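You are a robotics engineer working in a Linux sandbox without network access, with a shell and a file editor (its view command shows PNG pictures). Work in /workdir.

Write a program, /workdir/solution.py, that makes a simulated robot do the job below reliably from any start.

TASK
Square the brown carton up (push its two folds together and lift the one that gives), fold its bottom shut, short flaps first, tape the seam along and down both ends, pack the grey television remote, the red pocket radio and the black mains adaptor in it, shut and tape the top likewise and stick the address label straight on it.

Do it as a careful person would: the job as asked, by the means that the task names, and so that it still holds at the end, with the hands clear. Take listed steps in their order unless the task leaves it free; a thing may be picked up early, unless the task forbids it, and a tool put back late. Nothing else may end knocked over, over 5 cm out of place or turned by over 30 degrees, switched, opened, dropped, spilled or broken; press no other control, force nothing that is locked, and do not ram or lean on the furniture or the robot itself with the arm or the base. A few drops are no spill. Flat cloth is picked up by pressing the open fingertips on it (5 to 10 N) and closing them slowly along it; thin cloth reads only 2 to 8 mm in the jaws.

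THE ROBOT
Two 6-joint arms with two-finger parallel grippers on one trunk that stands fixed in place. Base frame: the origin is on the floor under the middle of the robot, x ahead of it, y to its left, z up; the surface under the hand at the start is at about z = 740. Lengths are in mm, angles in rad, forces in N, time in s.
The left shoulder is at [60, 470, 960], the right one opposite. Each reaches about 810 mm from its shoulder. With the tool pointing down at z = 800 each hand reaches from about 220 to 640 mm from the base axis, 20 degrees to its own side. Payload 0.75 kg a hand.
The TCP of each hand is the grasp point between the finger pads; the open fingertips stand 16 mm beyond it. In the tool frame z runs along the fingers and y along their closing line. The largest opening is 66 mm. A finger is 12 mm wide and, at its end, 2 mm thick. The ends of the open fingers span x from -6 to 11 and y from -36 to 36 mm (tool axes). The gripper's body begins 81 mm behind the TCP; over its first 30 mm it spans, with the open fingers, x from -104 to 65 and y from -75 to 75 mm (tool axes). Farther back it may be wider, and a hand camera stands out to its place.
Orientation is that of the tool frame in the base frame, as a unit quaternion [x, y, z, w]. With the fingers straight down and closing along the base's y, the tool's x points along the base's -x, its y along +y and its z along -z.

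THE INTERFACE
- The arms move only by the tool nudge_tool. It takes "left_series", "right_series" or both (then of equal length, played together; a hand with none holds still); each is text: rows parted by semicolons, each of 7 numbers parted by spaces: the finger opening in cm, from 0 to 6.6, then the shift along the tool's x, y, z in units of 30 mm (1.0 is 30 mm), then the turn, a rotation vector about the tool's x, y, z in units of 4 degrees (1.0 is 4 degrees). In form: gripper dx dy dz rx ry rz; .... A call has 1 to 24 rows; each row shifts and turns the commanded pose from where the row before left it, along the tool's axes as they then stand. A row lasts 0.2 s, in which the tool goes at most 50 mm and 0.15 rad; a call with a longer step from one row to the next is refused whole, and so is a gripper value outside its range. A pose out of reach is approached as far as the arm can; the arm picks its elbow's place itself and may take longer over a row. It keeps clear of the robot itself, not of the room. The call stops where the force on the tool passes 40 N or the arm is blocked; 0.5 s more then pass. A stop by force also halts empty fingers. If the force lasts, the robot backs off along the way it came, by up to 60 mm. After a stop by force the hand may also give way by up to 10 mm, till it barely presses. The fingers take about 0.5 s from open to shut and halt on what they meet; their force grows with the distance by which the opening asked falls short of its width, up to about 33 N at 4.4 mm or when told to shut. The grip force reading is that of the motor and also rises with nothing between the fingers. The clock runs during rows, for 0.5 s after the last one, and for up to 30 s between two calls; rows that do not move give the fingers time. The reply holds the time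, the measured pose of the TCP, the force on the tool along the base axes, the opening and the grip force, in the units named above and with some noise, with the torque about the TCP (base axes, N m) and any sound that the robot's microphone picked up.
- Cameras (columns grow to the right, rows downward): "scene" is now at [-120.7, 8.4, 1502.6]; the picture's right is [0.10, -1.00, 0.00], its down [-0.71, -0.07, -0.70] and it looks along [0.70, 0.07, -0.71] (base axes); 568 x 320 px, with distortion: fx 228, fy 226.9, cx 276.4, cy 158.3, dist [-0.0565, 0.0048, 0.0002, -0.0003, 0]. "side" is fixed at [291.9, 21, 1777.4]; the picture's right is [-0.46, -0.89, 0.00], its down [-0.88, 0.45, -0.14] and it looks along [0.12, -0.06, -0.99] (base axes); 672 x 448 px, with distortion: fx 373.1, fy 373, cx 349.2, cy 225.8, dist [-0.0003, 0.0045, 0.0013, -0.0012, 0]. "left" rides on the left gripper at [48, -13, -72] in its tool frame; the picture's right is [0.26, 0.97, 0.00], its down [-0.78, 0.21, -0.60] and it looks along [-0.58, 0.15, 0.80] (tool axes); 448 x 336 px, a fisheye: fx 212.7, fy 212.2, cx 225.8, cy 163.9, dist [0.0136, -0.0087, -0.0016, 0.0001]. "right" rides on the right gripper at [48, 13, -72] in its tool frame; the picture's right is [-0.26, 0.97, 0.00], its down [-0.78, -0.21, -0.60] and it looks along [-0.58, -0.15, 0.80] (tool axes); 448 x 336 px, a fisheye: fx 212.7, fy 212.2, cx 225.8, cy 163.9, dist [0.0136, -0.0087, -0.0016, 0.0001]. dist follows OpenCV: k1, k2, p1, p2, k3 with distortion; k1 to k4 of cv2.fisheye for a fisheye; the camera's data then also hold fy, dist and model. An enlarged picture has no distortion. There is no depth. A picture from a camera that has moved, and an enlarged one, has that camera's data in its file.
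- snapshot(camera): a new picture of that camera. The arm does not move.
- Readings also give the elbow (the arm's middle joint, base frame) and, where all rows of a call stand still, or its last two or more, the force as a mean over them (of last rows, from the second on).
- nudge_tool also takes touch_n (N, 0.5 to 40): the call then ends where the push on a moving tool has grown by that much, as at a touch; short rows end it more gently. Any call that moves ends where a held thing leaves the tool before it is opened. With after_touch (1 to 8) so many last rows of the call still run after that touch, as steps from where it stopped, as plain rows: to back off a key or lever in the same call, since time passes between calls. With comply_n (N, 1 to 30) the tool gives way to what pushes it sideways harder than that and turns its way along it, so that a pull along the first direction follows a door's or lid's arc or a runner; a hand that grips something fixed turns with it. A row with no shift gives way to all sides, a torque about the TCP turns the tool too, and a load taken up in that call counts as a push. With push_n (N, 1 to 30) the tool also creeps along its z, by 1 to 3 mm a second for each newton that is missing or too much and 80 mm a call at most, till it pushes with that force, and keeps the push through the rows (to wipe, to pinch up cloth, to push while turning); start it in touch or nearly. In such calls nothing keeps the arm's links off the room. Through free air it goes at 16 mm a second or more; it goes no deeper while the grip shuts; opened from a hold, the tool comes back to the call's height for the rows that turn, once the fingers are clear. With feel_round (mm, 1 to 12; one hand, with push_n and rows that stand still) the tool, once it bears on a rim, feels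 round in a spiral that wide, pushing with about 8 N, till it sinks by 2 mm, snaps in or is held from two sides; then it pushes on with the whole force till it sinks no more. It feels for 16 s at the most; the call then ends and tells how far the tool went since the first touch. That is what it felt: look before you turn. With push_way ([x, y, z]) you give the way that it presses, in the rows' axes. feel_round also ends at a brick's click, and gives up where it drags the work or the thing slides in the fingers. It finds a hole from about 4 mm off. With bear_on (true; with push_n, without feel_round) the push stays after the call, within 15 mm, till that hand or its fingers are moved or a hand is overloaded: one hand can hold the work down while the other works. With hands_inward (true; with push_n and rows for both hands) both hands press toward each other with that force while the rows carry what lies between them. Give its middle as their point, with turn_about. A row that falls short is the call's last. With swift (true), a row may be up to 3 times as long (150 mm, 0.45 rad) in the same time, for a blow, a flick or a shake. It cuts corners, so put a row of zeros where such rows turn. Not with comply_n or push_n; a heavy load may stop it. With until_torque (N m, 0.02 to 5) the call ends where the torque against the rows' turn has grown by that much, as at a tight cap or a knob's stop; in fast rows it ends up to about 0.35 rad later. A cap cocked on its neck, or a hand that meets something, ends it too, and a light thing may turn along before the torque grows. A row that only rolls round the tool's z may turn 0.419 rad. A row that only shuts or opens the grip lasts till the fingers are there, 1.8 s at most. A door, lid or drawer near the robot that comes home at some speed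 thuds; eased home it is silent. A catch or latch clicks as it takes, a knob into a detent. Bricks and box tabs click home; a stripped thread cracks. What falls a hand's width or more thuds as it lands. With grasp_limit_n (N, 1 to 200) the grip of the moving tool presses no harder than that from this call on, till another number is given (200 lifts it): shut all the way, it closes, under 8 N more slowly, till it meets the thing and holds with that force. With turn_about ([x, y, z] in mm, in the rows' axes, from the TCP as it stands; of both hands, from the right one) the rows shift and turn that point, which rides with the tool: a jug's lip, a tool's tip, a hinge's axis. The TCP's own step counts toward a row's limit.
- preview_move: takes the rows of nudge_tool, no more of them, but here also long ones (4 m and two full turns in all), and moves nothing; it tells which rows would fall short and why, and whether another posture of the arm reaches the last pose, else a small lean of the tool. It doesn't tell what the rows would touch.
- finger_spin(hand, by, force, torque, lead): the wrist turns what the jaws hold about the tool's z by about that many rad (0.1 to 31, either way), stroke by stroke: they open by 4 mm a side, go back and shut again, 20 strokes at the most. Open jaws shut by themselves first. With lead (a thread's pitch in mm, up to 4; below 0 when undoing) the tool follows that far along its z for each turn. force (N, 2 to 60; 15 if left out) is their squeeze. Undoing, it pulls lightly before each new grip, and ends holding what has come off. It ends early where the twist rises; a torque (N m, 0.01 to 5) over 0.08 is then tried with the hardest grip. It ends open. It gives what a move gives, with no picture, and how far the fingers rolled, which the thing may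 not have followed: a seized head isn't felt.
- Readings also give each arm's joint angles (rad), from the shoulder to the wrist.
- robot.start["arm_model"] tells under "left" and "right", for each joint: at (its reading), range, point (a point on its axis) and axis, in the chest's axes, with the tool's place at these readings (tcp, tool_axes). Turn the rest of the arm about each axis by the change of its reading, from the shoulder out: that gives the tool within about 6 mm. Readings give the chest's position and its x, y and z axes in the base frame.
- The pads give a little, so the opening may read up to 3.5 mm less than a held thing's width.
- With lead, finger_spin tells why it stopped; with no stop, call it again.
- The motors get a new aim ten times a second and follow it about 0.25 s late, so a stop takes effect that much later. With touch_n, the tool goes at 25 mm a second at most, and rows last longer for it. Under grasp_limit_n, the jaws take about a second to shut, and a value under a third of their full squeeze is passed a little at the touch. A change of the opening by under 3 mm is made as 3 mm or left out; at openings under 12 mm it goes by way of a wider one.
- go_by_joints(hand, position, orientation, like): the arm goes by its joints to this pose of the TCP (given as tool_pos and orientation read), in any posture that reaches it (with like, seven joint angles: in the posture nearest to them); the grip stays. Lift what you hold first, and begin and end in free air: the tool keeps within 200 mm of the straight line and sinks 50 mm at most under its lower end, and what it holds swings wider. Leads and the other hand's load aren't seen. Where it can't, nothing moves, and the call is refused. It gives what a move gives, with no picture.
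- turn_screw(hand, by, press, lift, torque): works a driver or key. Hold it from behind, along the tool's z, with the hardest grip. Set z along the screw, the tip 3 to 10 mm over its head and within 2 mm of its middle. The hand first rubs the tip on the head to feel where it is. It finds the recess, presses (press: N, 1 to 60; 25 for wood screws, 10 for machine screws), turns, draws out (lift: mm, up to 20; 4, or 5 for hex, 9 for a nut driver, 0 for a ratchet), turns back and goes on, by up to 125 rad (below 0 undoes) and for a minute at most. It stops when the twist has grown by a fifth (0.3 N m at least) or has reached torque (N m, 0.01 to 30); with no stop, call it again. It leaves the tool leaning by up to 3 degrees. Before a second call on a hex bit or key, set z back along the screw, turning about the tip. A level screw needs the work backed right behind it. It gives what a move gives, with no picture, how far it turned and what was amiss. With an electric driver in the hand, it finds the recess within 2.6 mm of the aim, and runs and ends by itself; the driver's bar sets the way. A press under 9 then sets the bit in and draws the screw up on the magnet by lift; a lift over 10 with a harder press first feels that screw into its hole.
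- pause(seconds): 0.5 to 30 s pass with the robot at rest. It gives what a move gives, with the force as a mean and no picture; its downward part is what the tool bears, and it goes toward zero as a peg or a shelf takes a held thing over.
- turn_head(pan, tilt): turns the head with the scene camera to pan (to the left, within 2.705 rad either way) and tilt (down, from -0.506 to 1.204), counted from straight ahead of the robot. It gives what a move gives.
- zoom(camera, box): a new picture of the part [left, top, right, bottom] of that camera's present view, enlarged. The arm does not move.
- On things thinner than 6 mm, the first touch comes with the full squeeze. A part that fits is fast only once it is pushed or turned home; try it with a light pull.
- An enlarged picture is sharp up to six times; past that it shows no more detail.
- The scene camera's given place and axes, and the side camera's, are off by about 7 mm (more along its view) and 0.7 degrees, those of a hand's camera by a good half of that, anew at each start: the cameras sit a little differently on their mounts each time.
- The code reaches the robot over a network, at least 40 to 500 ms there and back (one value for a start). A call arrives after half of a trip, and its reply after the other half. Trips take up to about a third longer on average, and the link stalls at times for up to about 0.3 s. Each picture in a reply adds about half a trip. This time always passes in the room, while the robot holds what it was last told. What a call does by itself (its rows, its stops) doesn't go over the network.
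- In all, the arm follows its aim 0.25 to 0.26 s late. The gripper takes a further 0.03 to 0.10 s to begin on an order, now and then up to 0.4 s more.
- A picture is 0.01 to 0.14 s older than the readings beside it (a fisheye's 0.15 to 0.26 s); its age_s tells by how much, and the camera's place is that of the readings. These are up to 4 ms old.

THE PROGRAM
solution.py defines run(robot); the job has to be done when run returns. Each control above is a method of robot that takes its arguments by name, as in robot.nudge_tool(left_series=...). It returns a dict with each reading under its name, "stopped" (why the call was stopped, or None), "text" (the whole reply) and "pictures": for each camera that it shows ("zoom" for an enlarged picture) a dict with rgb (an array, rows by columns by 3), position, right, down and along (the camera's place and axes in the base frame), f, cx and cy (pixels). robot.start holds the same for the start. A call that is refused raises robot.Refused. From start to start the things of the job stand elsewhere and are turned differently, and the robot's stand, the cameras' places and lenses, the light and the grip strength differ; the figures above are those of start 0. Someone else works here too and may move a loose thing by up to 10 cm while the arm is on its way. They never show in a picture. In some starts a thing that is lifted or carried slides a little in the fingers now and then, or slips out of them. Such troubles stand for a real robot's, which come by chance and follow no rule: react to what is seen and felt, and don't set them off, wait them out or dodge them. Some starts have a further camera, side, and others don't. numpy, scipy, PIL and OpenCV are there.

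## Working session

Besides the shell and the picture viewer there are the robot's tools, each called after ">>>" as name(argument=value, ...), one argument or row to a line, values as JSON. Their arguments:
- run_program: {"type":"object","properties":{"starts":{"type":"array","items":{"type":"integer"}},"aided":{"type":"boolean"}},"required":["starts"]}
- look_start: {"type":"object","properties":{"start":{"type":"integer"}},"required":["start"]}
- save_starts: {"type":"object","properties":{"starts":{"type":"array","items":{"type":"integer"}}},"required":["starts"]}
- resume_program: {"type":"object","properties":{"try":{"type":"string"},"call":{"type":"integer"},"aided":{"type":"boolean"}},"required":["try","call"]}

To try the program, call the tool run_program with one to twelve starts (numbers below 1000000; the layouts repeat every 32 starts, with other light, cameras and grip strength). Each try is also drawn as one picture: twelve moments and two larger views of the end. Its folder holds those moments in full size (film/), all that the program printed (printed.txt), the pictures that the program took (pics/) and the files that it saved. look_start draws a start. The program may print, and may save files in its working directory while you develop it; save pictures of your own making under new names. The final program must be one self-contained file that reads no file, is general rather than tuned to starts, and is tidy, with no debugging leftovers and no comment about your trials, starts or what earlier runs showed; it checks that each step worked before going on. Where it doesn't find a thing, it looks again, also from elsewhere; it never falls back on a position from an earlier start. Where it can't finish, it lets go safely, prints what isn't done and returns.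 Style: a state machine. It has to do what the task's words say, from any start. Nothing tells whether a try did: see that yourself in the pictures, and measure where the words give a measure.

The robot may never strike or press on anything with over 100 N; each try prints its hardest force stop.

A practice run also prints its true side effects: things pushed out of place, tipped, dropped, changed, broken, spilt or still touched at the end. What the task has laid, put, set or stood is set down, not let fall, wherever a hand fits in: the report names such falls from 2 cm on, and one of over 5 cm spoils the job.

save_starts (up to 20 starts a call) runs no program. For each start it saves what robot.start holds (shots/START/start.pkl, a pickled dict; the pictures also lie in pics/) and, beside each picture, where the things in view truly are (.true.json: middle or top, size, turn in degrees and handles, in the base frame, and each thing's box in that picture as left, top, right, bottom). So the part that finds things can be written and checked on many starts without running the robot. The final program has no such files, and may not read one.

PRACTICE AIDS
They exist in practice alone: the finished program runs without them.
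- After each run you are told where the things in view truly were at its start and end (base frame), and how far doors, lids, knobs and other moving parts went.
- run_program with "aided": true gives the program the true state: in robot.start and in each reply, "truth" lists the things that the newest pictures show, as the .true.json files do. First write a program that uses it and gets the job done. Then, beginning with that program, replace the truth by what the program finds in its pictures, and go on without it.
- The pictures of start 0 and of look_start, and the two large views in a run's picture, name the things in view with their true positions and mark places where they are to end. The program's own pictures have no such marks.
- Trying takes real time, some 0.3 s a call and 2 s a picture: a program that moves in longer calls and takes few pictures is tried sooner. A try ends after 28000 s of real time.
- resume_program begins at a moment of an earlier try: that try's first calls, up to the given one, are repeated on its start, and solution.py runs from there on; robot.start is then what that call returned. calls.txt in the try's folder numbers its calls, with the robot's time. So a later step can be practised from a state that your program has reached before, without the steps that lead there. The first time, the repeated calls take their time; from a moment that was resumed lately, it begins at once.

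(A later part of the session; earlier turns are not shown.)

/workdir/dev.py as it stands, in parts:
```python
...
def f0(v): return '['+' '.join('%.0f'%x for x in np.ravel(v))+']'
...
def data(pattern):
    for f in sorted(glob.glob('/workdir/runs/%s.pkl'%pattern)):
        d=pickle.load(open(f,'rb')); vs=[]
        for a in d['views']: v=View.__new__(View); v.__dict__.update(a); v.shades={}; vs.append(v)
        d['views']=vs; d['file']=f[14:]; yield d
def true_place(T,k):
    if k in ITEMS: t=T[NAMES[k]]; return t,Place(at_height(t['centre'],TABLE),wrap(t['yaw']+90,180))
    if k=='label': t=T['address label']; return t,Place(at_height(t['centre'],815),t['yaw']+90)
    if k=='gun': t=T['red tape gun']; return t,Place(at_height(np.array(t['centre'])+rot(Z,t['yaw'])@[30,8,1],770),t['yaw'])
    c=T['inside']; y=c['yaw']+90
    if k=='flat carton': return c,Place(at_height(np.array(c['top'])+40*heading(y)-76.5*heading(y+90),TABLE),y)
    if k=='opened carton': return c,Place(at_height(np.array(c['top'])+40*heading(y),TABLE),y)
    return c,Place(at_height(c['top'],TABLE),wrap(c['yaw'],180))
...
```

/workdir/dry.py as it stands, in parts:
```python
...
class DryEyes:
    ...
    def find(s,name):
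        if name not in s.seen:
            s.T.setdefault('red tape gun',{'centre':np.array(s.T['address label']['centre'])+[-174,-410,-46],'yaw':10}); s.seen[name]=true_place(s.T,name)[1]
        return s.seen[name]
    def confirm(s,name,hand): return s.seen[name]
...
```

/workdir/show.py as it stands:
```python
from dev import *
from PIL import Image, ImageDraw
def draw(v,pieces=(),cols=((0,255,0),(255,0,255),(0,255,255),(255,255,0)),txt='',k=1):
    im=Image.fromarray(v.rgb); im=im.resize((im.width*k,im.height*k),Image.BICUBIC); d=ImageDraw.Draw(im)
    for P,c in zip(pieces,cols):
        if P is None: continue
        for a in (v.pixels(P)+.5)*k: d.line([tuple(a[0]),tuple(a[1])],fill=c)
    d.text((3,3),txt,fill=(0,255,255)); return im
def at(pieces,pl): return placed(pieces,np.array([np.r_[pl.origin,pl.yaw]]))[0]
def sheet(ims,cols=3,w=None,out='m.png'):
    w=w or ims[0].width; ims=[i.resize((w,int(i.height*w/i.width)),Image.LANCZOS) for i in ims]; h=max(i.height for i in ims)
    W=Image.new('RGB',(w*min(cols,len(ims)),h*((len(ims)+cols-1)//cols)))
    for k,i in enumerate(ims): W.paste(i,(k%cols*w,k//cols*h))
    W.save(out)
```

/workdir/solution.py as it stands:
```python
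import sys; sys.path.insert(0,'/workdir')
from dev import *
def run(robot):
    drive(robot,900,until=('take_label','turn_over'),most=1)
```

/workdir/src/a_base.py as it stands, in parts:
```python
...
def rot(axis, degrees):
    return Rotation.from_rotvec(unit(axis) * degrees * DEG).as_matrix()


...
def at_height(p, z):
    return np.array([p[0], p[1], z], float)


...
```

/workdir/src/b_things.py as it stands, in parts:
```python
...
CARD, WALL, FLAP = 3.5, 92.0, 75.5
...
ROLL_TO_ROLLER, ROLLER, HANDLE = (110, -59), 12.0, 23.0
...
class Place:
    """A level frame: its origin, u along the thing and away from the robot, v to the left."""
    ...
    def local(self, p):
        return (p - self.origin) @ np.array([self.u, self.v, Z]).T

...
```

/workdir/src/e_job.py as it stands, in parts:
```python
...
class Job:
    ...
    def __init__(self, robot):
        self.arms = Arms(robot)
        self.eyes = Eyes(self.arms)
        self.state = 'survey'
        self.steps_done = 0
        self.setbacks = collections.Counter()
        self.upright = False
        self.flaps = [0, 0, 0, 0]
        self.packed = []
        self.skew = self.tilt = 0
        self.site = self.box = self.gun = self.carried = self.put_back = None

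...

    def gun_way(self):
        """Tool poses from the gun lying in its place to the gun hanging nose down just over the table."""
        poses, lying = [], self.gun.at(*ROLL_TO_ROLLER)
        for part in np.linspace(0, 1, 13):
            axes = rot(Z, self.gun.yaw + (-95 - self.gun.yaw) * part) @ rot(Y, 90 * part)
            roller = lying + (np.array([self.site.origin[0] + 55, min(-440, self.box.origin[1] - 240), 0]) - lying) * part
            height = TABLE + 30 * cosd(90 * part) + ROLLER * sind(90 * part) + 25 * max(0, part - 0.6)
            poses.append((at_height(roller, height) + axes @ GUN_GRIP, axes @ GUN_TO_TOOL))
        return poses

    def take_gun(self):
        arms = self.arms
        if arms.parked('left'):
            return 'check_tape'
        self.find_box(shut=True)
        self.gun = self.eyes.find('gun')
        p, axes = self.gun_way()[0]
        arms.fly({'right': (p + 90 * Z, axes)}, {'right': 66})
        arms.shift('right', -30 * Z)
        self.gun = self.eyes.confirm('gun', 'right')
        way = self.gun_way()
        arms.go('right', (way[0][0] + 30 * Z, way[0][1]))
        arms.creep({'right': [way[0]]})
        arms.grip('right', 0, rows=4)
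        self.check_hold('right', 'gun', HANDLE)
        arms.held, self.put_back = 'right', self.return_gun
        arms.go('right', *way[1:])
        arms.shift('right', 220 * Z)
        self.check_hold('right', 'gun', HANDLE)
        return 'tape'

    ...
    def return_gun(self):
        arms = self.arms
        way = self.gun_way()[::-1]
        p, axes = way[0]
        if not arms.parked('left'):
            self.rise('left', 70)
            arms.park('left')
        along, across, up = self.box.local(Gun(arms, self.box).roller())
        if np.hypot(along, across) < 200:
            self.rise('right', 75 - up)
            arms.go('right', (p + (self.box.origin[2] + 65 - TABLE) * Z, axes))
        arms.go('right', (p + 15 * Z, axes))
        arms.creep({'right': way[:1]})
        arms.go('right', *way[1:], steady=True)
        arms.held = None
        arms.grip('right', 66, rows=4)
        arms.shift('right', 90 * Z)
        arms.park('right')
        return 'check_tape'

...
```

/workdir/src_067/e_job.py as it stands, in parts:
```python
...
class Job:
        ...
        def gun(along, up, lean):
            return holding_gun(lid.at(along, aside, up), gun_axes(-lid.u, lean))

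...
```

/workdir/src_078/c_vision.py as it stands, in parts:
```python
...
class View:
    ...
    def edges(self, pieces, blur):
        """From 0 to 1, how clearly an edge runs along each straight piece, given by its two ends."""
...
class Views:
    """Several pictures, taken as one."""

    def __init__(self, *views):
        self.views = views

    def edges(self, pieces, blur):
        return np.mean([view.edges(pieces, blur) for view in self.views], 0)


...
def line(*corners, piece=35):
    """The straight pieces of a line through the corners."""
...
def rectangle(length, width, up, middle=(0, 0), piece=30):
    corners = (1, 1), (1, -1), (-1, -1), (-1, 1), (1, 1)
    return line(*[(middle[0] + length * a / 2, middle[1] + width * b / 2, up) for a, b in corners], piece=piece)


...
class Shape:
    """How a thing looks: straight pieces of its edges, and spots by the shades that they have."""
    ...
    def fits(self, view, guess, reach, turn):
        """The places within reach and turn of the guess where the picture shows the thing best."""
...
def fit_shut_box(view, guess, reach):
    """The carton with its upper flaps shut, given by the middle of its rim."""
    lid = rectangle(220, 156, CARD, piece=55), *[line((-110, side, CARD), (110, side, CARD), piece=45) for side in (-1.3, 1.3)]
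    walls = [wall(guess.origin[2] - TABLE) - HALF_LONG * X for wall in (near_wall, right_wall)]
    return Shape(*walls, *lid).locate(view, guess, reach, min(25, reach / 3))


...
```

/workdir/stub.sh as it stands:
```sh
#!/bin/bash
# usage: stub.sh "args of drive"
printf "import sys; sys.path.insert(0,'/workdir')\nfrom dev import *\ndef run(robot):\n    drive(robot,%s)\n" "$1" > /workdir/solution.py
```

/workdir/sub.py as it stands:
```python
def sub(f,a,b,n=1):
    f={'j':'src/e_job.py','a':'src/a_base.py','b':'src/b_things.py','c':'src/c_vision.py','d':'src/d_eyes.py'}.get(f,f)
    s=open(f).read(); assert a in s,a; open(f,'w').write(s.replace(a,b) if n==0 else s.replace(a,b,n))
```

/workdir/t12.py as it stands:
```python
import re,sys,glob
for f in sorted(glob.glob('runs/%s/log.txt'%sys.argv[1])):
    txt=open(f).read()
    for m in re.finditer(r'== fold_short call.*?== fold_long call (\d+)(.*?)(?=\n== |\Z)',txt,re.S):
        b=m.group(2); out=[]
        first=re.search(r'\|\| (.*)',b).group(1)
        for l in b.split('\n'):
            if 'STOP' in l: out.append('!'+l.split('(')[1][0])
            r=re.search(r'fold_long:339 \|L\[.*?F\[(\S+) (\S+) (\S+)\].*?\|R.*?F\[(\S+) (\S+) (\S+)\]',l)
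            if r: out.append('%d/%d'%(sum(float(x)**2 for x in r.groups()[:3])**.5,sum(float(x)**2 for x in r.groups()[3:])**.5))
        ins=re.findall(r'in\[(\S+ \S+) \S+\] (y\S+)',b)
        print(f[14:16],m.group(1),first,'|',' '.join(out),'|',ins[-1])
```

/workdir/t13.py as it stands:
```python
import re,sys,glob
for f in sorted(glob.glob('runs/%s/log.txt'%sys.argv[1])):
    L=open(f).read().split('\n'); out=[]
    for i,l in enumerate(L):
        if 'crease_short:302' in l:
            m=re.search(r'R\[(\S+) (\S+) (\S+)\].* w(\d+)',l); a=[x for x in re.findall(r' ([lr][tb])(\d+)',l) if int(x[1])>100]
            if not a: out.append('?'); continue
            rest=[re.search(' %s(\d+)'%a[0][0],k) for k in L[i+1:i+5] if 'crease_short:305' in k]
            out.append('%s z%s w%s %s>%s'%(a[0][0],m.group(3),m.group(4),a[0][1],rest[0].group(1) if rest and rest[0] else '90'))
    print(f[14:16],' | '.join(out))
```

View /workdir/m.png

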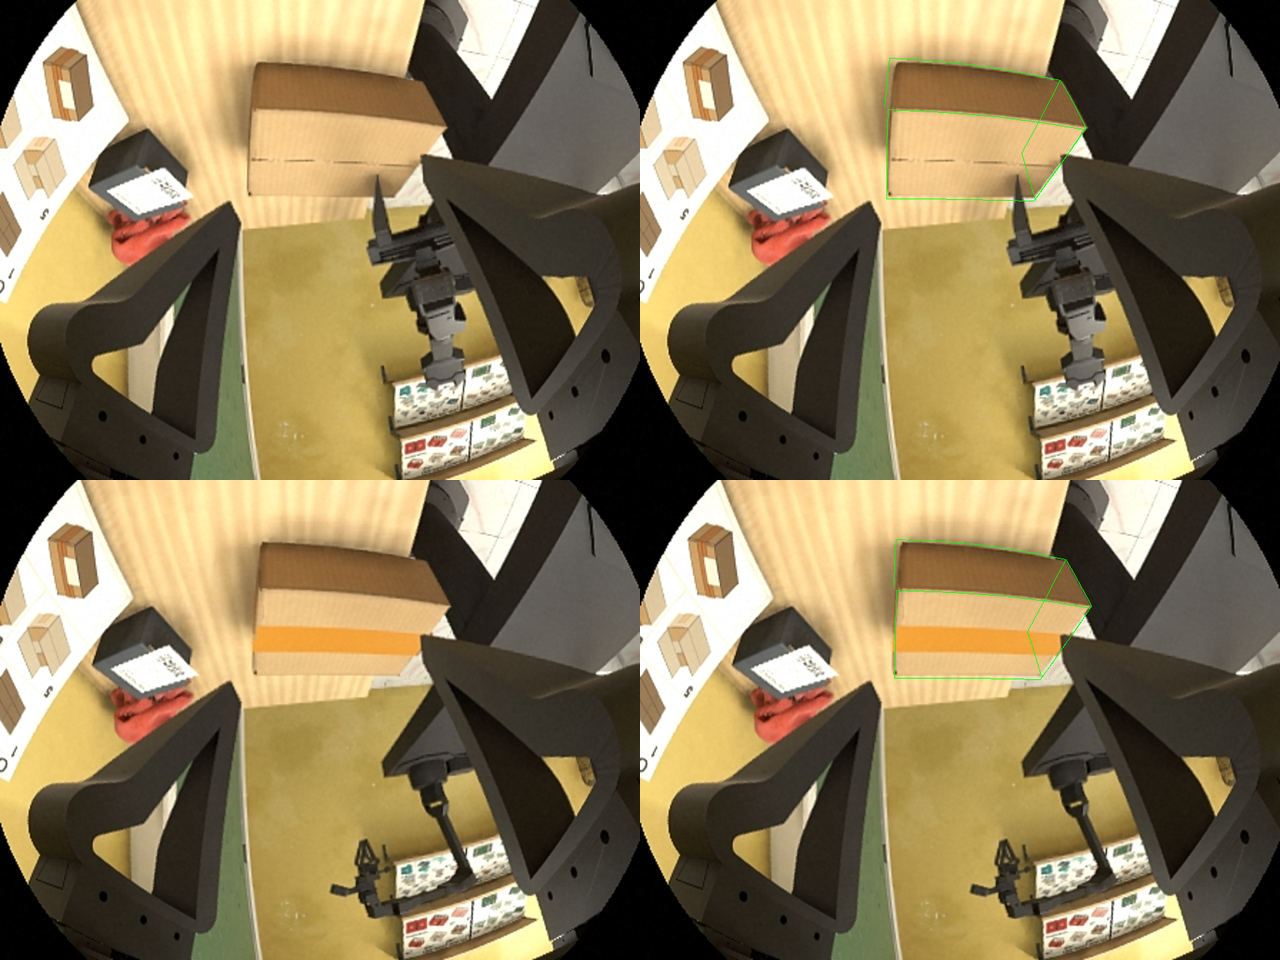

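```bash
cd /workdir && cat > t10.py <<'EOF'
from show import *
import sys
def shape(rim):
    lid = rectangle(220, 156, CARD, piece=55), *[line((-110, side, CARD), (110, side, CARD), piece=45) for side in (-1.3, 1.3)]
    return Shape(*[wall(rim - TABLE) - HALF_LONG * X for wall in (near_wall, right_wall)],*lid)
for d in data(sys.argv[1]):
    if not d['place']: continue
    c,T=true_place(d['truth'],'box'); rim=835.5 if d['upright'] else 907.5; T=Place(at_height(T.origin+d['gauge'],rim),T.yaw)
    vs=d['views'][:2]
    for b in 0.7,1.2,1.6,2:
        Views.edges=lambda s,p,blur:np.mean([v.edges(p,max(blur,b)) for v in s.views],0)
        F=sorted(shape(rim).fits(Views(*vs),Place(T.at(8,-9),T.yaw+3),40,12),key=lambda p:-p.score)
        print(d['file'][9:11],d['file'][17:20],b,' | '.join('%s %.1f %.2f'%(f0(T.local(p.origin)[:2]),p.yaw-T.yaw,p.score) for p in F))
EOF
python3 t10.py '079*/data/*_shut-carton'
```

```text
70 478 0.7 [4 -4] -1.3 0.39 | [2 -1] -4.1 0.34 | [7 -3] 0.8 0.33 | [-0 -2] 1.3 0.32 | [-16 23] 12.1 0.25
70 478 1.2 [5 -3] -0.8 0.42 | [2 -1] -3.9 0.38 | [6 -2] 0.8 0.37 | [-2 -2] 1.3 0.36 | [-15 23] 11.6 0.29
70 478 1.6 [3 -3] -1.0 0.42 | [2 -1] -3.9 0.38 | [5 -0] 0.8 0.38 | [-2 -2] 1.1 0.37 | [-15 23] 11.6 0.31
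70 478 2 [4 -3] -0.8 0.40 | [5 0] -4.2 0.38 | [5 -1] 0.8 0.37 | [-2 -3] 0.9 0.37 | [-14 23] 12.1 0.33
70 550 0.7 [1 1] 0.9 0.35 | [1 1] 0.7 0.35 | [0 -24] 0.7 0.30 | [7 -11] -5.6 0.28 | [-1 21] 0.7 0.28
70 550 1.2 [-0 -1] 0.5 0.36 | [-1 1] 1.1 0.35 | [-0 -24] 0.6 0.33 | [-0 22] 1.0 0.32 | [6 -12] -5.7 0.30
70 550 1.6 [4 -3] -0.6 0.38 | [-1 1] 1.1 0.36 | [0 -24] 0.7 0.34 | [6 -13] -6.1 0.33 | [-0 20] 1.9 0.33
70 550 2 [3 -3] -0.6 0.39 | [0 1] 1.9 0.36 | [1 -24] 0.7 0.35 | [6 -13] -6.1 0.34 | [-3 21] 0.4 0.34
```

```bash
cd /workdir && cat > p3.py <<'EOF'
from sub import sub
sub('c','''    lid = rectangle(220, 156, CARD, piece=55), *[line((-110, side, CARD), (110, side, CARD), piece=45) for side in (-1.3, 1.3)]
''','')
sub('c',"Shape(*walls, *lid).locate","Shape(*walls, rectangle(222, 156, CARD, piece=40)).locate")
sub('c','''    """Several pictures, taken as one."""''','''    """Several pictures, taken as one. They are blurred a little, since cameras never agree exactly."""''')
sub('c',"view.edges(pieces, blur) for view in self.views","view.edges(pieces, max(blur, 1.5)) for view in self.views")
sub('j',"""    def gun_way(self):
        \"\"\"Tool poses from the gun lying in its place to the gun hanging nose down just over the table.\"\"\"
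        poses, lying = [], self.gun.at(*ROLL_TO_ROLLER)
        for part in np.linspace(0, 1, 13):
            axes = rot(Z, self.gun.yaw + (-95 - self.gun.yaw) * part) @ rot(Y, 90 * part)
""","""    def gun_way(self, place):
        \"\"\"Tool poses from the gun lying in a place to the gun hanging nose down just over the table.\"\"\"
        poses, lying = [], place.at(*ROLL_TO_ROLLER)
        for part in np.linspace(0, 1, 13):
            axes = rot(Z, place.yaw + (-95 - place.yaw) * part) @ rot(Y, 90 * part)
""")
sub('j',"""        self.gun = self.eyes.find('gun')
        p, axes = self.gun_way()[0]
""","""        p, axes = self.gun_way(self.eyes.find('gun'))[0]
""")
sub('j',"""        self.gun = self.eyes.confirm('gun', 'right')
        way = self.gun_way()
""","""        gun = self.eyes.confirm('gun', 'right')
        if not self.gun_home or np.linalg.norm(gun.origin - self.gun_home.origin) > 32:
            self.gun_home = gun
        way = self.gun_way(gun)
""")
sub('j',"self.gun_way()[::-1]","self.gun_way(self.gun_home)[::-1]")
sub('j',"self.box = self.gun = ","self.box = self.gun_home = ")
sub('t10.py',"""    lid = rectangle(220, 156, CARD, piece=55), *[line((-110, side, CARD), (110, side, CARD), piece=45) for side in (-1.3, 1.3)]
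""","""    lid = [rectangle(222, 156, CARD, piece=40)]
""")
sub('t10.py',"for b in 0.7,1.2,1.6,2:","for b in 1.5,:")
EOF
python3 p3.py; python3 t10.py '079*/data/*_shut-carton'; python3 dry.py 0 6 21; grep -n "crease_short:30" runs/079_start70/log.txt | head -3; sed -i 's/crease_short:302/crease_short:%d/; s/crease_short:305/crease_short:%d/' t13.py; grep -n "arms.grip('right', 18)" src/e_job.py
```

```text
70 478 1.5 [4 -3] -1.2 0.45 | [-0 -1] 0.8 0.41 | [2 -0] -3.9 0.40 | [7 -3] -1.6 0.39 | [7 -1] 1.3 0.37
70 550 1.5 [3 -2] -0.3 0.48 | [-1 -1] 0.9 0.47 | [7 -3] -0.7 0.45 | [7 -1] 0.8 0.45 | [3 -1] -3.9 0.42
0 791 [350 -195] slide[0 -20] y0>0 | tilt14
6 799 [405 -195] slide[-10 40] y1>12 | tilt26
21 752 [386 -218] slide[-50 20] y7>8 | tilt26
10:#421 crease_short:300 |R[349 -165 855] e[-2 2 4] F[18 10 1] w16 || in[415 -189 748] y-10 sq92 bt-27 ft-15 lt52
12:#423 crease_short:300 |R[362 -169 839] e[-0 0 -0] F[14 11 2] w35 || in[415 -189 748] y-10 sq92 bt-27 ft-15 lt69
14:#425 crease_short:300 |R[368 -169 835] e[-1 1 -1] F[9 11 2] w45 || in[415 -189 748] y-10 sq92 bt-27 ft-15 lt81
305:        arms.grip('right', 18)
```

```bash
cd /workdir && sed -i 's/crease_short:%d'"'"' in l/crease_short:305'"'"' in l/; s/crease_short:%d'"'"' in k/crease_short:308'"'"' in k/' t13.py && grep -n crease t13.py | cut -c1-140; sed -i 's/fold_long:339 /fold_long:\\d+ /' t12.py; ./stub.sh "3400,most=6"; rm -rf src_080; cp -r src src_080
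```

```text
5:        if 'crease_short:305' in l:
8:            rest=[re.search(' %s(\d+)'%a[0][0],k) for k in L[i+1:i+5] if 'crease_short:308' in k]
```

>>> run_program(
  starts=[96,98,99,101,102,105,106,110,111,112,117,119],
  aided=true,
)

```text
start 96: the program ran to its end; ended at 1028 s after 575 calls; force stops 0; side effects: none; picture: runs/080_start96/film.png
truly, at the start (base frame, mm): brown carton middle [375.0, -80.0, 742.0], turned -90.0 degrees; grey television remote middle [340.0, 175.0, 750.0], turned -90.0 degrees; brown carton inside top [335.0, -80.0, 818.0], turned -90.0 degrees; red pocket radio middle [320.0, 92.0, 754.0], turned -90.0 degrees; black mains adaptor middle [495.0, 130.0, 755.0], turned -90.0 degrees; address label middle [579.0, -50.0, 815.0], turned -90.0 degrees; brown carton back wall middle [375.0, -230.0, 751.0], turned to 178.0 degrees (shut 90.0, open 0.0); brown carton back top flap middle [459.0, -230.0, 751.0], turned to 0.0 degrees (shut 90.0, open 0.0); brown carton back bottom flap middle [291.0, -230.0, 751.0], turned to 0.0 degrees (shut 90.0, open 0.0); brown carton left wall middle [375.0, -45.0, 748.0], turned to 2.0 degrees (shut 90.0, open 0.0); brown carton front top flap middle [459.0, -80.0, 742.0], turned to 0.0 degrees (shut 90.0, open 0.0); brown carton front bottom flap middle [291.0, -80.0, 742.0], turned to 0.0 degrees (shut 90.0, open 0.0); brown carton left top flap middle [455.0, -45.0, 748.0], turned to 0.0 degrees (shut 90.0, open 0.0); brown carton left bottom flap middle [295.0, -45.0, 748.0], turned to 0.0 degrees (shut 90.0, open 0.0); label feeder middle [605.0, -50.0, 777.0], turned -90.0 degrees; red tape gun middle [405.0, -460.0, 769.0], turned 10.0 degrees
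truly, at the end (base frame, mm): brown carton middle [345.0, -114.0, 787.0], turned -5.0 degrees; grey television remote middle [336.0, -152.0, 757.0], turned -94.0 degrees; brown carton inside top [338.0, -190.0, 748.0], turned -5.0 degrees; red pocket radio middle [335.0, -199.0, 789.0], turned 172.0 degrees; black mains adaptor middle [331.0, -214.0, 760.0], turned -97.0 degrees; address label middle [334.0, -172.0, 835.0], turned -96.0 degrees; red tape gun middle [391.0, -462.0, 769.0], turned 13.0 degrees; brown carton back top flap middle [330.0, -228.0, 833.0], turned to 90.1 degrees (shut 90.0, open 0.0); brown carton back wall middle [326.0, -266.0, 787.0], turned to 88.1 degrees (shut 90.0, open 0.0); brown carton right top flap middle [409.0, -195.0, 829.0], turned to 89.9 degrees (shut 90.0, open 0.0); pegged parts board middle [645.0, -420.0, 1368.0], turned -90.0 degrees; brown carton left top flap middle [262.0, -185.0, 829.0], turned to 89.9 degrees (shut 90.0, open 0.0)
truly, parts that move: brown carton back wall turns from 90 (shut) to 0 (open) degrees: 178 at the start, 45 to 178 on the way, 88.1 at the end; brown carton back top flap turns from 90 (shut) to 0 (open) degrees: 0 at the start, -54.1 to 90.3 on the way, 90.1 at the end; brown carton back bottom flap turns from 90 (shut) to 0 (open) degrees: 0 at the start, -7.4 to 90.4 on the way, 90 at the end; brown carton left wall turns from 90 (shut) to 0 (open) degrees: 2 at the start, 2 to 135 on the way, 91.9 at the end; brown carton front top flap turns from 90 (shut) to 0 (open) degrees: 0 at the start, -29.9 to 90.3 on the way, 90.2 at the end; brown carton front bottom flap turns from 90 (shut) to 0 (open) degrees: 0 at the start, 0 to 90.3 on the way, 90 at the end; brown carton left top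 flap turns from 90 (shut) to 0 (open) degrees: 0 at the start, -2.7 to 143.5 on the way, 89.9 at the end; brown carton left bottom flap turns from 90 (shut) to 0 (open) degrees: 0 at the start, 0 to 147.5 on the way, 89.7 at the end

start 98: the program ran to its end; ended at 1385 s after 760 calls; force stops 0; side effects: none; picture: runs/080_start98/film.png
truly, at the start (base frame, mm): brown carton middle [422.0, -144.0, 742.0], turned -103.0 degrees; grey television remote middle [343.0, 180.0, 750.0], turned -81.0 degrees; brown carton inside top [383.0, -135.0, 818.0], turned -103.0 degrees; red pocket radio middle [372.0, 88.0, 754.0], turned 79.0 degrees; black mains adaptor middle [520.0, 129.0, 755.0], turned -57.0 degrees; address label middle [604.0, -33.0, 815.0], turned -86.0 degrees; brown carton left wall middle [430.0, -110.0, 748.0], turned to 2.0 degrees (shut 90.0, open 0.0); brown carton front bottom flap middle [340.0, -126.0, 742.0], turned to 0.0 degrees (shut 90.0, open 0.0); brown carton left bottom flap middle [352.0, -92.0, 748.0], turned to 0.0 degrees (shut 90.0, open 0.0); brown carton back wall middle [389.0, -290.0, 751.0], turned to 178.0 degrees (shut 90.0, open 0.0); brown carton back bottom flap middle [307.0, -272.0, 751.0], turned to 0.0 degrees (shut 90.0, open 0.0); brown carton left top flap middle [508.0, -127.0, 748.0], turned to 0.0 degrees (shut 90.0, open 0.0); brown carton front top flap middle [504.0, -162.0, 742.0], turned to 0.0 degrees (shut 90.0, open 0.0); brown carton back top flap middle [471.0, -308.0, 751.0], turned to 0.0 degrees (shut 90.0, open 0.0); label feeder middle [630.0, -31.0, 777.0], turned -86.0 degrees; carton leaflet middle [685.0, -328.0, 873.0], turned -91.0 degrees
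truly, at the end (base frame, mm): brown carton middle [305.0, -197.0, 788.0], turned 47.0 degrees; grey television remote middle [336.0, -221.0, 757.0], turned -42.0 degrees; brown carton inside top [361.0, -250.0, 748.0], turned 47.0 degrees; red pocket radio middle [360.0, -267.0, 789.0], turned 46.0 degrees; black mains adaptor middle [380.0, -268.0, 760.0], turned -47.0 degrees; address label middle [604.0, -33.0, 815.0], turned -86.0 degrees; red tape gun middle [400.0, -499.0, 769.0], turned 11.0 degrees; brown carton left top flap middle [310.0, -306.0, 830.0], turned to 88.5 degrees (shut 90.0, open 0.0); brown carton back top flap middle [393.0, -286.0, 858.0], turned to 49.5 degrees (shut 90.0, open 0.0); brown carton left wall middle [283.0, -333.0, 787.0], turned to 91.8 degrees (shut 90.0, open 0.0); brown carton back wall middle [414.0, -306.0, 787.0], turned to 88.2 degrees (shut 90.0, open 0.0); brown carton front top flap middle [328.0, -218.0, 856.0], turned to 53.2 degrees (shut 90.0, open 0.0); brown carton left bottom flap middle [310.0, -306.0, 746.0], turned to 89.7 degrees (shut 90.0, open 0.0); brown carton back bottom flap middle [386.0, -280.0, 742.0], turned to 89.9 degrees (shut 90.0, open 0.0); brown carton right top flap middle [409.0, -197.0, 830.0], turned to 88.6 degrees (shut 90.0, open 0.0); mug middle [70.0, -810.0, 847.0], turned 110.0 degrees
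truly, parts that move: brown carton left wall turns from 90 (shut) to 0 (open) degrees: 2 at the start, 2 to 134.7 on the way, 91.8 at the end; brown carton front bottom flap turns from 90 (shut) to 0 (open) degrees: 0 at the start, 0 to 90.3 on the way, 89.9 at the end; brown carton left bottom flap turns from 90 (shut) to 0 (open) degrees: 0 at the start, -0.1 to 148.3 on the way, 89.7 at the end; brown carton back wall turns from 90 (shut) to 0 (open) degrees: 178 at the start, 45.3 to 178 on the way, 88.2 at the end; brown carton back bottom flap turns from 90 (shut) to 0 (open) degrees: 0 at the start, -7.8 to 90.3 on the way, 89.9 at the end; brown carton left top flap turns from 90 (shut) to 0 (open) degrees: 0 at the start, -0.4 to 143.9 on the way, 88.5 at the end; brown carton front top flap turns from 90 (shut) to 0 (open) degrees: 0 at the start, -29.2 to 90.4 on the way, 53.2 at the end; brown carton back top flap turns from 90 (shut) to 0 (open) degrees: 0 at the start, -54.3 to 88.5 on the way, 49.5 at the end

start 99: the program ran to its end; ended at 1202 s after 639 calls; force stops 0; side effects: none; picture: runs/080_start99/film.png
truly, at the start (base frame, mm): grey television remote middle [417.0, 143.0, 750.0], turned -85.0 degrees; brown carton inside top [435.0, -96.0, 818.0], turned -103.0 degrees; red pocket radio middle [316.0, 44.0, 754.0], turned -55.0 degrees; black mains adaptor middle [553.0, 102.0, 755.0], turned -99.0 degrees; address label middle [649.0, -82.0, 815.0], turned -97.0 degrees; brown carton back bottom flap middle [357.0, -232.0, 751.0], turned to 0.0 degrees (shut 90.0, open 0.0); brown carton front bottom flap middle [392.0, -86.0, 742.0], turned to 0.0 degrees (shut 90.0, open 0.0); brown carton back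 wall middle [439.0, -251.0, 751.0], turned to 178.0 degrees (shut 90.0, open 0.0); brown carton left bottom flap middle [403.0, -52.0, 748.0], turned to 0.0 degrees (shut 90.0, open 0.0); brown carton right bottom flap middle [353.0, -267.0, 744.0], turned to -0.0 degrees (shut 90.0, open 0.0); brown carton left wall middle [481.0, -71.0, 748.0], turned to 2.0 degrees (shut 90.0, open 0.0); brown carton right wall middle [431.0, -285.0, 744.0], turned to 2.0 degrees (shut 90.0, open 0.0); brown carton back top flap middle [521.0, -270.0, 751.0], turned to 0.0 degrees (shut 90.0, open 0.0); brown carton front top flap middle [555.0, -124.0, 742.0], turned to 0.0 degrees (shut 90.0, open 0.0); brown carton left top flap middle [559.0, -89.0, 748.0], turned to 0.0 degrees (shut 90.0, open 0.0); brown carton right top flap middle [509.0, -303.0, 744.0], turned to -0.0 degrees (shut 90.0, open 0.0)
truly, at the end (base frame, mm): brown carton middle [391.0, -97.0, 787.0], turned -8.0 degrees; grey television remote middle [387.0, -126.0, 757.0], turned -101.0 degrees; brown carton inside top [381.0, -173.0, 748.0], turned -8.0 degrees; red pocket radio middle [374.0, -188.0, 789.0], turned 171.0 degrees; black mains adaptor middle [381.0, -196.0, 760.0], turned -98.0 degrees; address label middle [380.0, -148.0, 835.0], turned -98.0 degrees; red tape gun middle [460.0, -523.0, 769.0], turned 14.0 degrees; brown carton back top flap middle [374.0, -212.0, 833.0], turned to 90.1 degrees (shut 90.0, open 0.0); brown carton back wall middle [369.0, -249.0, 787.0], turned to 89.6 degrees (shut 90.0, open 0.0)
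truly, parts that move: brown carton back bottom flap turns from 90 (shut) to 0 (open) degrees: 0 at the start, -8.1 to 90.8 on the way, 90 at the end; brown carton front bottom flap turns from 90 (shut) to 0 (open) degrees: 0 at the start, 0 to 90.7 on the way, 90 at the end; brown carton back wall turns from 90 (shut) to 0 (open) degrees: 178 at the start, 45 to 178 on the way, 89.6 at the end; brown carton left bottom flap turns from 90 (shut) to 0 (open) degrees: 0 at the start, -0.9 to 154.2 on the way, 89.7 at the end; brown carton right bottom flap turns from 90 (shut) to 0 (open) degrees: -0 at the start, -0 to 154.4 on the way, 89.7 at the end; brown carton left wall turns from 90 (shut) to 0 (open) degrees: 2 at the start, 2 to 135 on the way, 90.4 at the end; brown carton right wall turns from 90 (shut) to 0 (open) degrees: 2 at the start, 2 to 135 on the way, 90.4 at the end; brown carton back top flap turns from 90 (shut) to 0 (open) degrees: 0 at the start, -55.2 to 90.4 on the way, 90.1 at the end

start 101: the program ran to its end; ended at 1231 s after 589 calls; force stops 6, the hardest at 40 N; side effects: none; picture: runs/080_start101/film.png
truly, at the start (base frame, mm): brown carton middle [451.0, -193.0, 742.0], turned -102.0 degrees; grey television remote middle [375.0, 76.0, 750.0], turned -89.0 degrees; brown carton inside top [412.0, -184.0, 818.0], turned -102.0 degrees; red pocket radio middle [346.0, -6.0, 754.0], turned 73.0 degrees; black mains adaptor middle [569.0, 22.0, 755.0], turned -122.0 degrees; address label middle [627.0, -134.0, 815.0], turned -89.0 degrees; brown carton back wall middle [419.0, -339.0, 751.0], turned to 178.0 degrees (shut 90.0, open 0.0); brown carton back top flap middle [501.0, -357.0, 751.0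], turned to 0.0 degrees (shut 90.0, open 0.0); brown carton back bottom flap middle [337.0, -321.0, 751.0], turned to 0.0 degrees (shut 90.0, open 0.0); brown carton right bottom flap middle [333.0, -356.0, 744.0], turned to -0.0 degrees (shut 90.0, open 0.0); brown carton front top flap middle [533.0, -211.0, 742.0], turned to 0.0 degrees (shut 90.0, open 0.0); brown carton left wall middle [458.0, -158.0, 748.0], turned to 2.0 degrees (shut 90.0, open 0.0); brown carton front bottom flap middle [369.0, -175.0, 742.0], turned to 0.0 degrees (shut 90.0, open 0.0); red tape gun middle [448.0, -531.0, 769.0], turned 3.0 degrees; brown carton left top flap middle [537.0, -176.0, 748.0], turned to 0.0 degrees (shut 90.0, open 0.0); brown carton left bottom flap middle [380.0, -141.0, 748.0], turned to 0.0 degrees (shut 90.0, open 0.0)
truly, at the end (base frame, mm): brown carton middle [349.0, -97.0, 788.0], turned -4.0 degrees; grey television remote middle [347.0, -136.0, 757.0], turned -93.0 degrees; brown carton inside top [344.0, -173.0, 748.0], turned -4.0 degrees; red pocket radio middle [361.0, -185.0, 788.0], turned -6.0 degrees; black mains adaptor middle [331.0, -196.0, 761.0], turned -94.0 degrees; address label middle [344.0, -150.0, 835.0], turned -96.0 degrees; red tape gun middle [456.0, -529.0, 769.0], turned 3.0 degrees; brown carton back top flap middle [341.0, -212.0, 833.0], turned to 90.0 degrees (shut 90.0, open 0.0); brown carton back wall middle [338.0, -250.0, 787.0], turned to 90.0 degrees (shut 90.0, open 0.0); brown carton right top flap middle [417.0, -178.0, 829.0], turned to 89.9 degrees (shut 90.0, open 0.0)
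truly, parts that move: brown carton back wall turns from 90 (shut) to 0 (open) degrees: 178 at the start, 45 to 178 on the way, 90 at the end; brown carton back top flap turns from 90 (shut) to 0 (open) degrees: 0 at the start, -54.4 to 90.3 on the way, 90 at the end; brown carton back bottom flap turns from 90 (shut) to 0 (open) degrees: 0 at the start, -7 to 90.4 on the way, 89.9 at the end; brown carton right bottom flap turns from 90 (shut) to 0 (open) degrees: -0 at the start, -0.4 to 152.2 on the way, 89.7 at the end; brown carton front top flap turns from 90 (shut) to 0 (open) degrees: 0 at the start, -29.2 to 90.3 on the way, 90.2 at the end; brown carton left wall turns from 90 (shut) to 0 (open) degrees: 2 at the start, 2 to 135 on the way, 90 at the end; brown carton front bottom flap turns from 90 (shut) to 0 (open) degrees: 0 at the start, 0 to 90.4 on the way, 89.9 at the end; brown carton left top flap turns from 90 (shut) to 0 (open) degrees: 0 at the start, -0.4 to 132.4 on the way, 89.9 at the end

start 102: the program ran to its end; ended at 1057 s after 597 calls; force stops 0; side effects: none; picture: runs/080_start102/film.png
truly, at the start (base frame, mm): grey television remote middle [426.0, 89.0, 750.0], turned 80.0 degrees; brown carton inside top [483.0, -220.0, 818.0], turned -89.0 degrees; red pocket radio middle [387.0, -11.0, 754.0], turned -62.0 degrees; black mains adaptor middle [614.0, 48.0, 755.0], turned -89.0 degrees; address label middle [680.0, -143.0, 815.0], turned -76.0 degrees; brown carton left bottom flap middle [442.0, -186.0, 748.0], turned to 0.0 degrees (shut 90.0, open 0.0); brown carton front bottom flap middle [439.0, -221.0, 742.0], turned to 0.0 degrees (shut 90.0, open 0.0); brown carton back bottom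 flap middle [442.0, -371.0, 751.0], turned to 0.0 degrees (shut 90.0, open 0.0); brown carton left wall middle [522.0, -184.0, 748.0], turned to 2.0 degrees (shut 90.0, open 0.0); brown carton right bottom flap middle [447.0, -406.0, 744.0], turned to -0.0 degrees (shut 90.0, open 0.0); brown carton back wall middle [526.0, -369.0, 751.0], turned to 178.0 degrees (shut 90.0, open 0.0); brown carton right wall middle [527.0, -404.0, 744.0], turned to 2.0 degrees (shut 90.0, open 0.0); brown carton left top flap middle [602.0, -182.0, 748.0], turned to 0.0 degrees (shut 90.0, open 0.0); brown carton front top flap middle [607.0, -217.0, 742.0], turned to 0.0 degrees (shut 90.0, open 0.0); brown carton back top flap middle [610.0, -367.0, 751.0], turned to 0.0 degrees (shut 90.0, open 0.0)
truly, at the end (base frame, mm): brown carton middle [394.0, -119.0, 787.0], turned -2.0 degrees; grey television remote middle [386.0, -157.0, 757.0], turned 89.0 degrees; brown carton inside top [391.0, -196.0, 748.0], turned -2.0 degrees; red pocket radio middle [395.0, -203.0, 789.0], turned 177.0 degrees; black mains adaptor middle [387.0, -217.0, 760.0], turned -93.0 degrees; address label middle [394.0, -174.0, 835.0], turned -93.0 degrees; red tape gun middle [511.0, -569.0, 769.0], turned 10.0 degrees; brown carton back top flap middle [387.0, -235.0, 833.0], turned to 90.1 degrees (shut 90.0, open 0.0); brown carton back wall middle [386.0, -273.0, 787.0], turned to 89.3 degrees (shut 90.0, open 0.0); brown carton left top flap middle [316.0, -194.0, 829.0], turned to 90.0 degrees (shut 90.0, open 0.0); brown carton right top flap middle [463.0, -198.0, 829.0], turned to 90.0 degrees (shut 90.0, open 0.0)
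truly, parts that move: brown carton left bottom flap turns from 90 (shut) to 0 (open) degrees: 0 at the start, 0 to 148.5 on the way, 89.7 at the end; brown carton front bottom flap turns from 90 (shut) to 0 (open) degrees: 0 at the start, 0 to 90.4 on the way, 90 at the end; brown carton back bottom flap turns from 90 (shut) to 0 (open) degrees: 0 at the start, -7.3 to 90.5 on the way, 90 at the end; brown carton left wall turns from 90 (shut) to 0 (open) degrees: 2 at the start, 2 to 135 on the way, 90.7 at the end; brown carton right bottom flap turns from 90 (shut) to 0 (open) degrees: -0 at the start, -0.5 to 151.3 on the way, 89.7 at the end; brown carton back wall turns from 90 (shut) to 0 (open) degrees: 178 at the start, 45 to 178 on the way, 89.3 at the end; brown carton right wall turns from 90 (shut) to 0 (open) degrees: 2 at the start, 2 to 135 on the way, 90.7 at the end; brown carton left top flap turns from 90 (shut) to 0 (open) degrees: 0 at the start, -1.1 to 143.5 on the way, 90 at the end

start 105: the program ran to its end; ended at 1034 s after 555 calls; force stops 2, the hardest at 40 N; side effects: none; picture: runs/080_start105/film.png
truly, at the start (base frame, mm): brown carton middle [383.0, -106.0, 742.0], turned -83.0 degrees; grey television remote middle [340.0, 175.0, 750.0], turned -90.0 degrees; brown carton inside top [344.0, -111.0, 818.0], turned -83.0 degrees; red pocket radio middle [357.0, 93.0, 754.0], turned -104.0 degrees; black mains adaptor middle [541.0, 152.0, 755.0], turned -108.0 degrees; address label middle [588.0, -39.0, 815.0], turned -82.0 degrees; brown carton left bottom flap middle [300.0, -81.0, 748.0], turned to 0.0 degrees (shut 90.0, open 0.0); brown carton left wall middle [379.0, -71.0, 748.0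], turned to 2.0 degrees (shut 90.0, open 0.0); brown carton front bottom flap middle [300.0, -116.0, 742.0], turned to 0.0 degrees (shut 90.0, open 0.0); brown carton left top flap middle [458.0, -61.0, 748.0], turned to 0.0 degrees (shut 90.0, open 0.0); brown carton back bottom flap middle [319.0, -265.0, 751.0], turned to 0.0 degrees (shut 90.0, open 0.0); brown carton front top flap middle [467.0, -96.0, 742.0], turned to 0.0 degrees (shut 90.0, open 0.0); brown carton back wall middle [402.0, -255.0, 751.0], turned to 178.0 degrees (shut 90.0, open 0.0); label feeder middle [614.0, -35.0, 777.0], turned -82.0 degrees; brown carton back top flap middle [485.0, -245.0, 751.0], turned to 0.0 degrees (shut 90.0, open 0.0); red t-shirt middle [691.0, 139.0, 772.0], its own corners (two of the hem, then the upper outer ends) [[687.0, 218.0, 741.0], [695.0, 146.0, 741.0], [593.0, 90.0, 741.0], [768.0, 194.0, 741.0]], the middle of its top edge [669.0, 56.0, 745.0], 20% lying open
truly, at the end (base frame, mm): brown carton middle [359.0, -111.0, 787.0], turned -11.0 degrees; grey television remote middle [360.0, -148.0, 757.0], turned -99.0 degrees; brown carton inside top [345.0, -186.0, 748.0], turned -11.0 degrees; red pocket radio middle [344.0, -197.0, 789.0], turned 170.0 degrees; black mains adaptor middle [347.0, -211.0, 760.0], turned -99.0 degrees; address label middle [357.0, -161.0, 835.0], turned -101.0 degrees; red tape gun middle [418.0, -470.0, 769.0], turned 12.0 degrees; brass thumb nut middle [542.0, -466.0, 1374.0], turned -90.0 degrees; brass thumb nut middle [542.0, -420.0, 1374.0], turned -90.0 degrees; orange television supply board middle [572.0, -610.0, 1391.0], turned -90.0 degrees; brown carton back top flap middle [341.0, -225.0, 833.0],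 turned to 90.1 degrees (shut 90.0, open 0.0); brown carton back wall middle [334.0, -262.0, 787.0], turned to 91.5 degrees (shut 90.0, open 0.0); brass thumb nut middle [542.0, -374.0, 1374.0], turned -90.0 degrees; white nylon spacer middle [595.0, -466.0, 1381.0], turned -90.0 degrees; brass thumb nut middle [595.0, -420.0, 1374.0], turned -90.0 degrees; brown carton right top flap middle [419.0, -201.0, 829.0], turned to 90.0 degrees (shut 90.0, open 0.0)
truly, parts that move: brown carton left bottom flap turns from 90 (shut) to 0 (open) degrees: 0 at the start, -0.4 to 152.7 on the way, 89.7 at the end; brown carton left wall turns from 90 (shut) to 0 (open) degrees: 2 at the start, 2 to 135 on the way, 88.5 at the end; brown carton front bottom flap turns from 90 (shut) to 0 (open) degrees: 0 at the start, 0 to 90.5 on the way, 90 at the end; brown carton left top flap turns from 90 (shut) to 0 (open) degrees: 0 at the start, 0 to 143.7 on the way, 90 at the end; brown carton back bottom flap turns from 90 (shut) to 0 (open) degrees: 0 at the start, -7.3 to 90.6 on the way, 90 at the end; brown carton front top flap turns from 90 (shut) to 0 (open) degrees: 0 at the start, -34.1 to 90.3 on the way, 90.3 at the end; brown carton back wall turns from 90 (shut) to 0 (open) degrees: 178 at the start, 45 to 178 on the way, 91.5 at the end; brown carton back top flap turns from 90 (shut) to 0 (open) degrees: 0 at the start, -54.9 to 90.3 on the way, 90.1 at the end

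start 106: the program ran to its end; ended at 1301 s after 726 calls; force stops 0; side effects: none; picture: runs/080_start106/film.png
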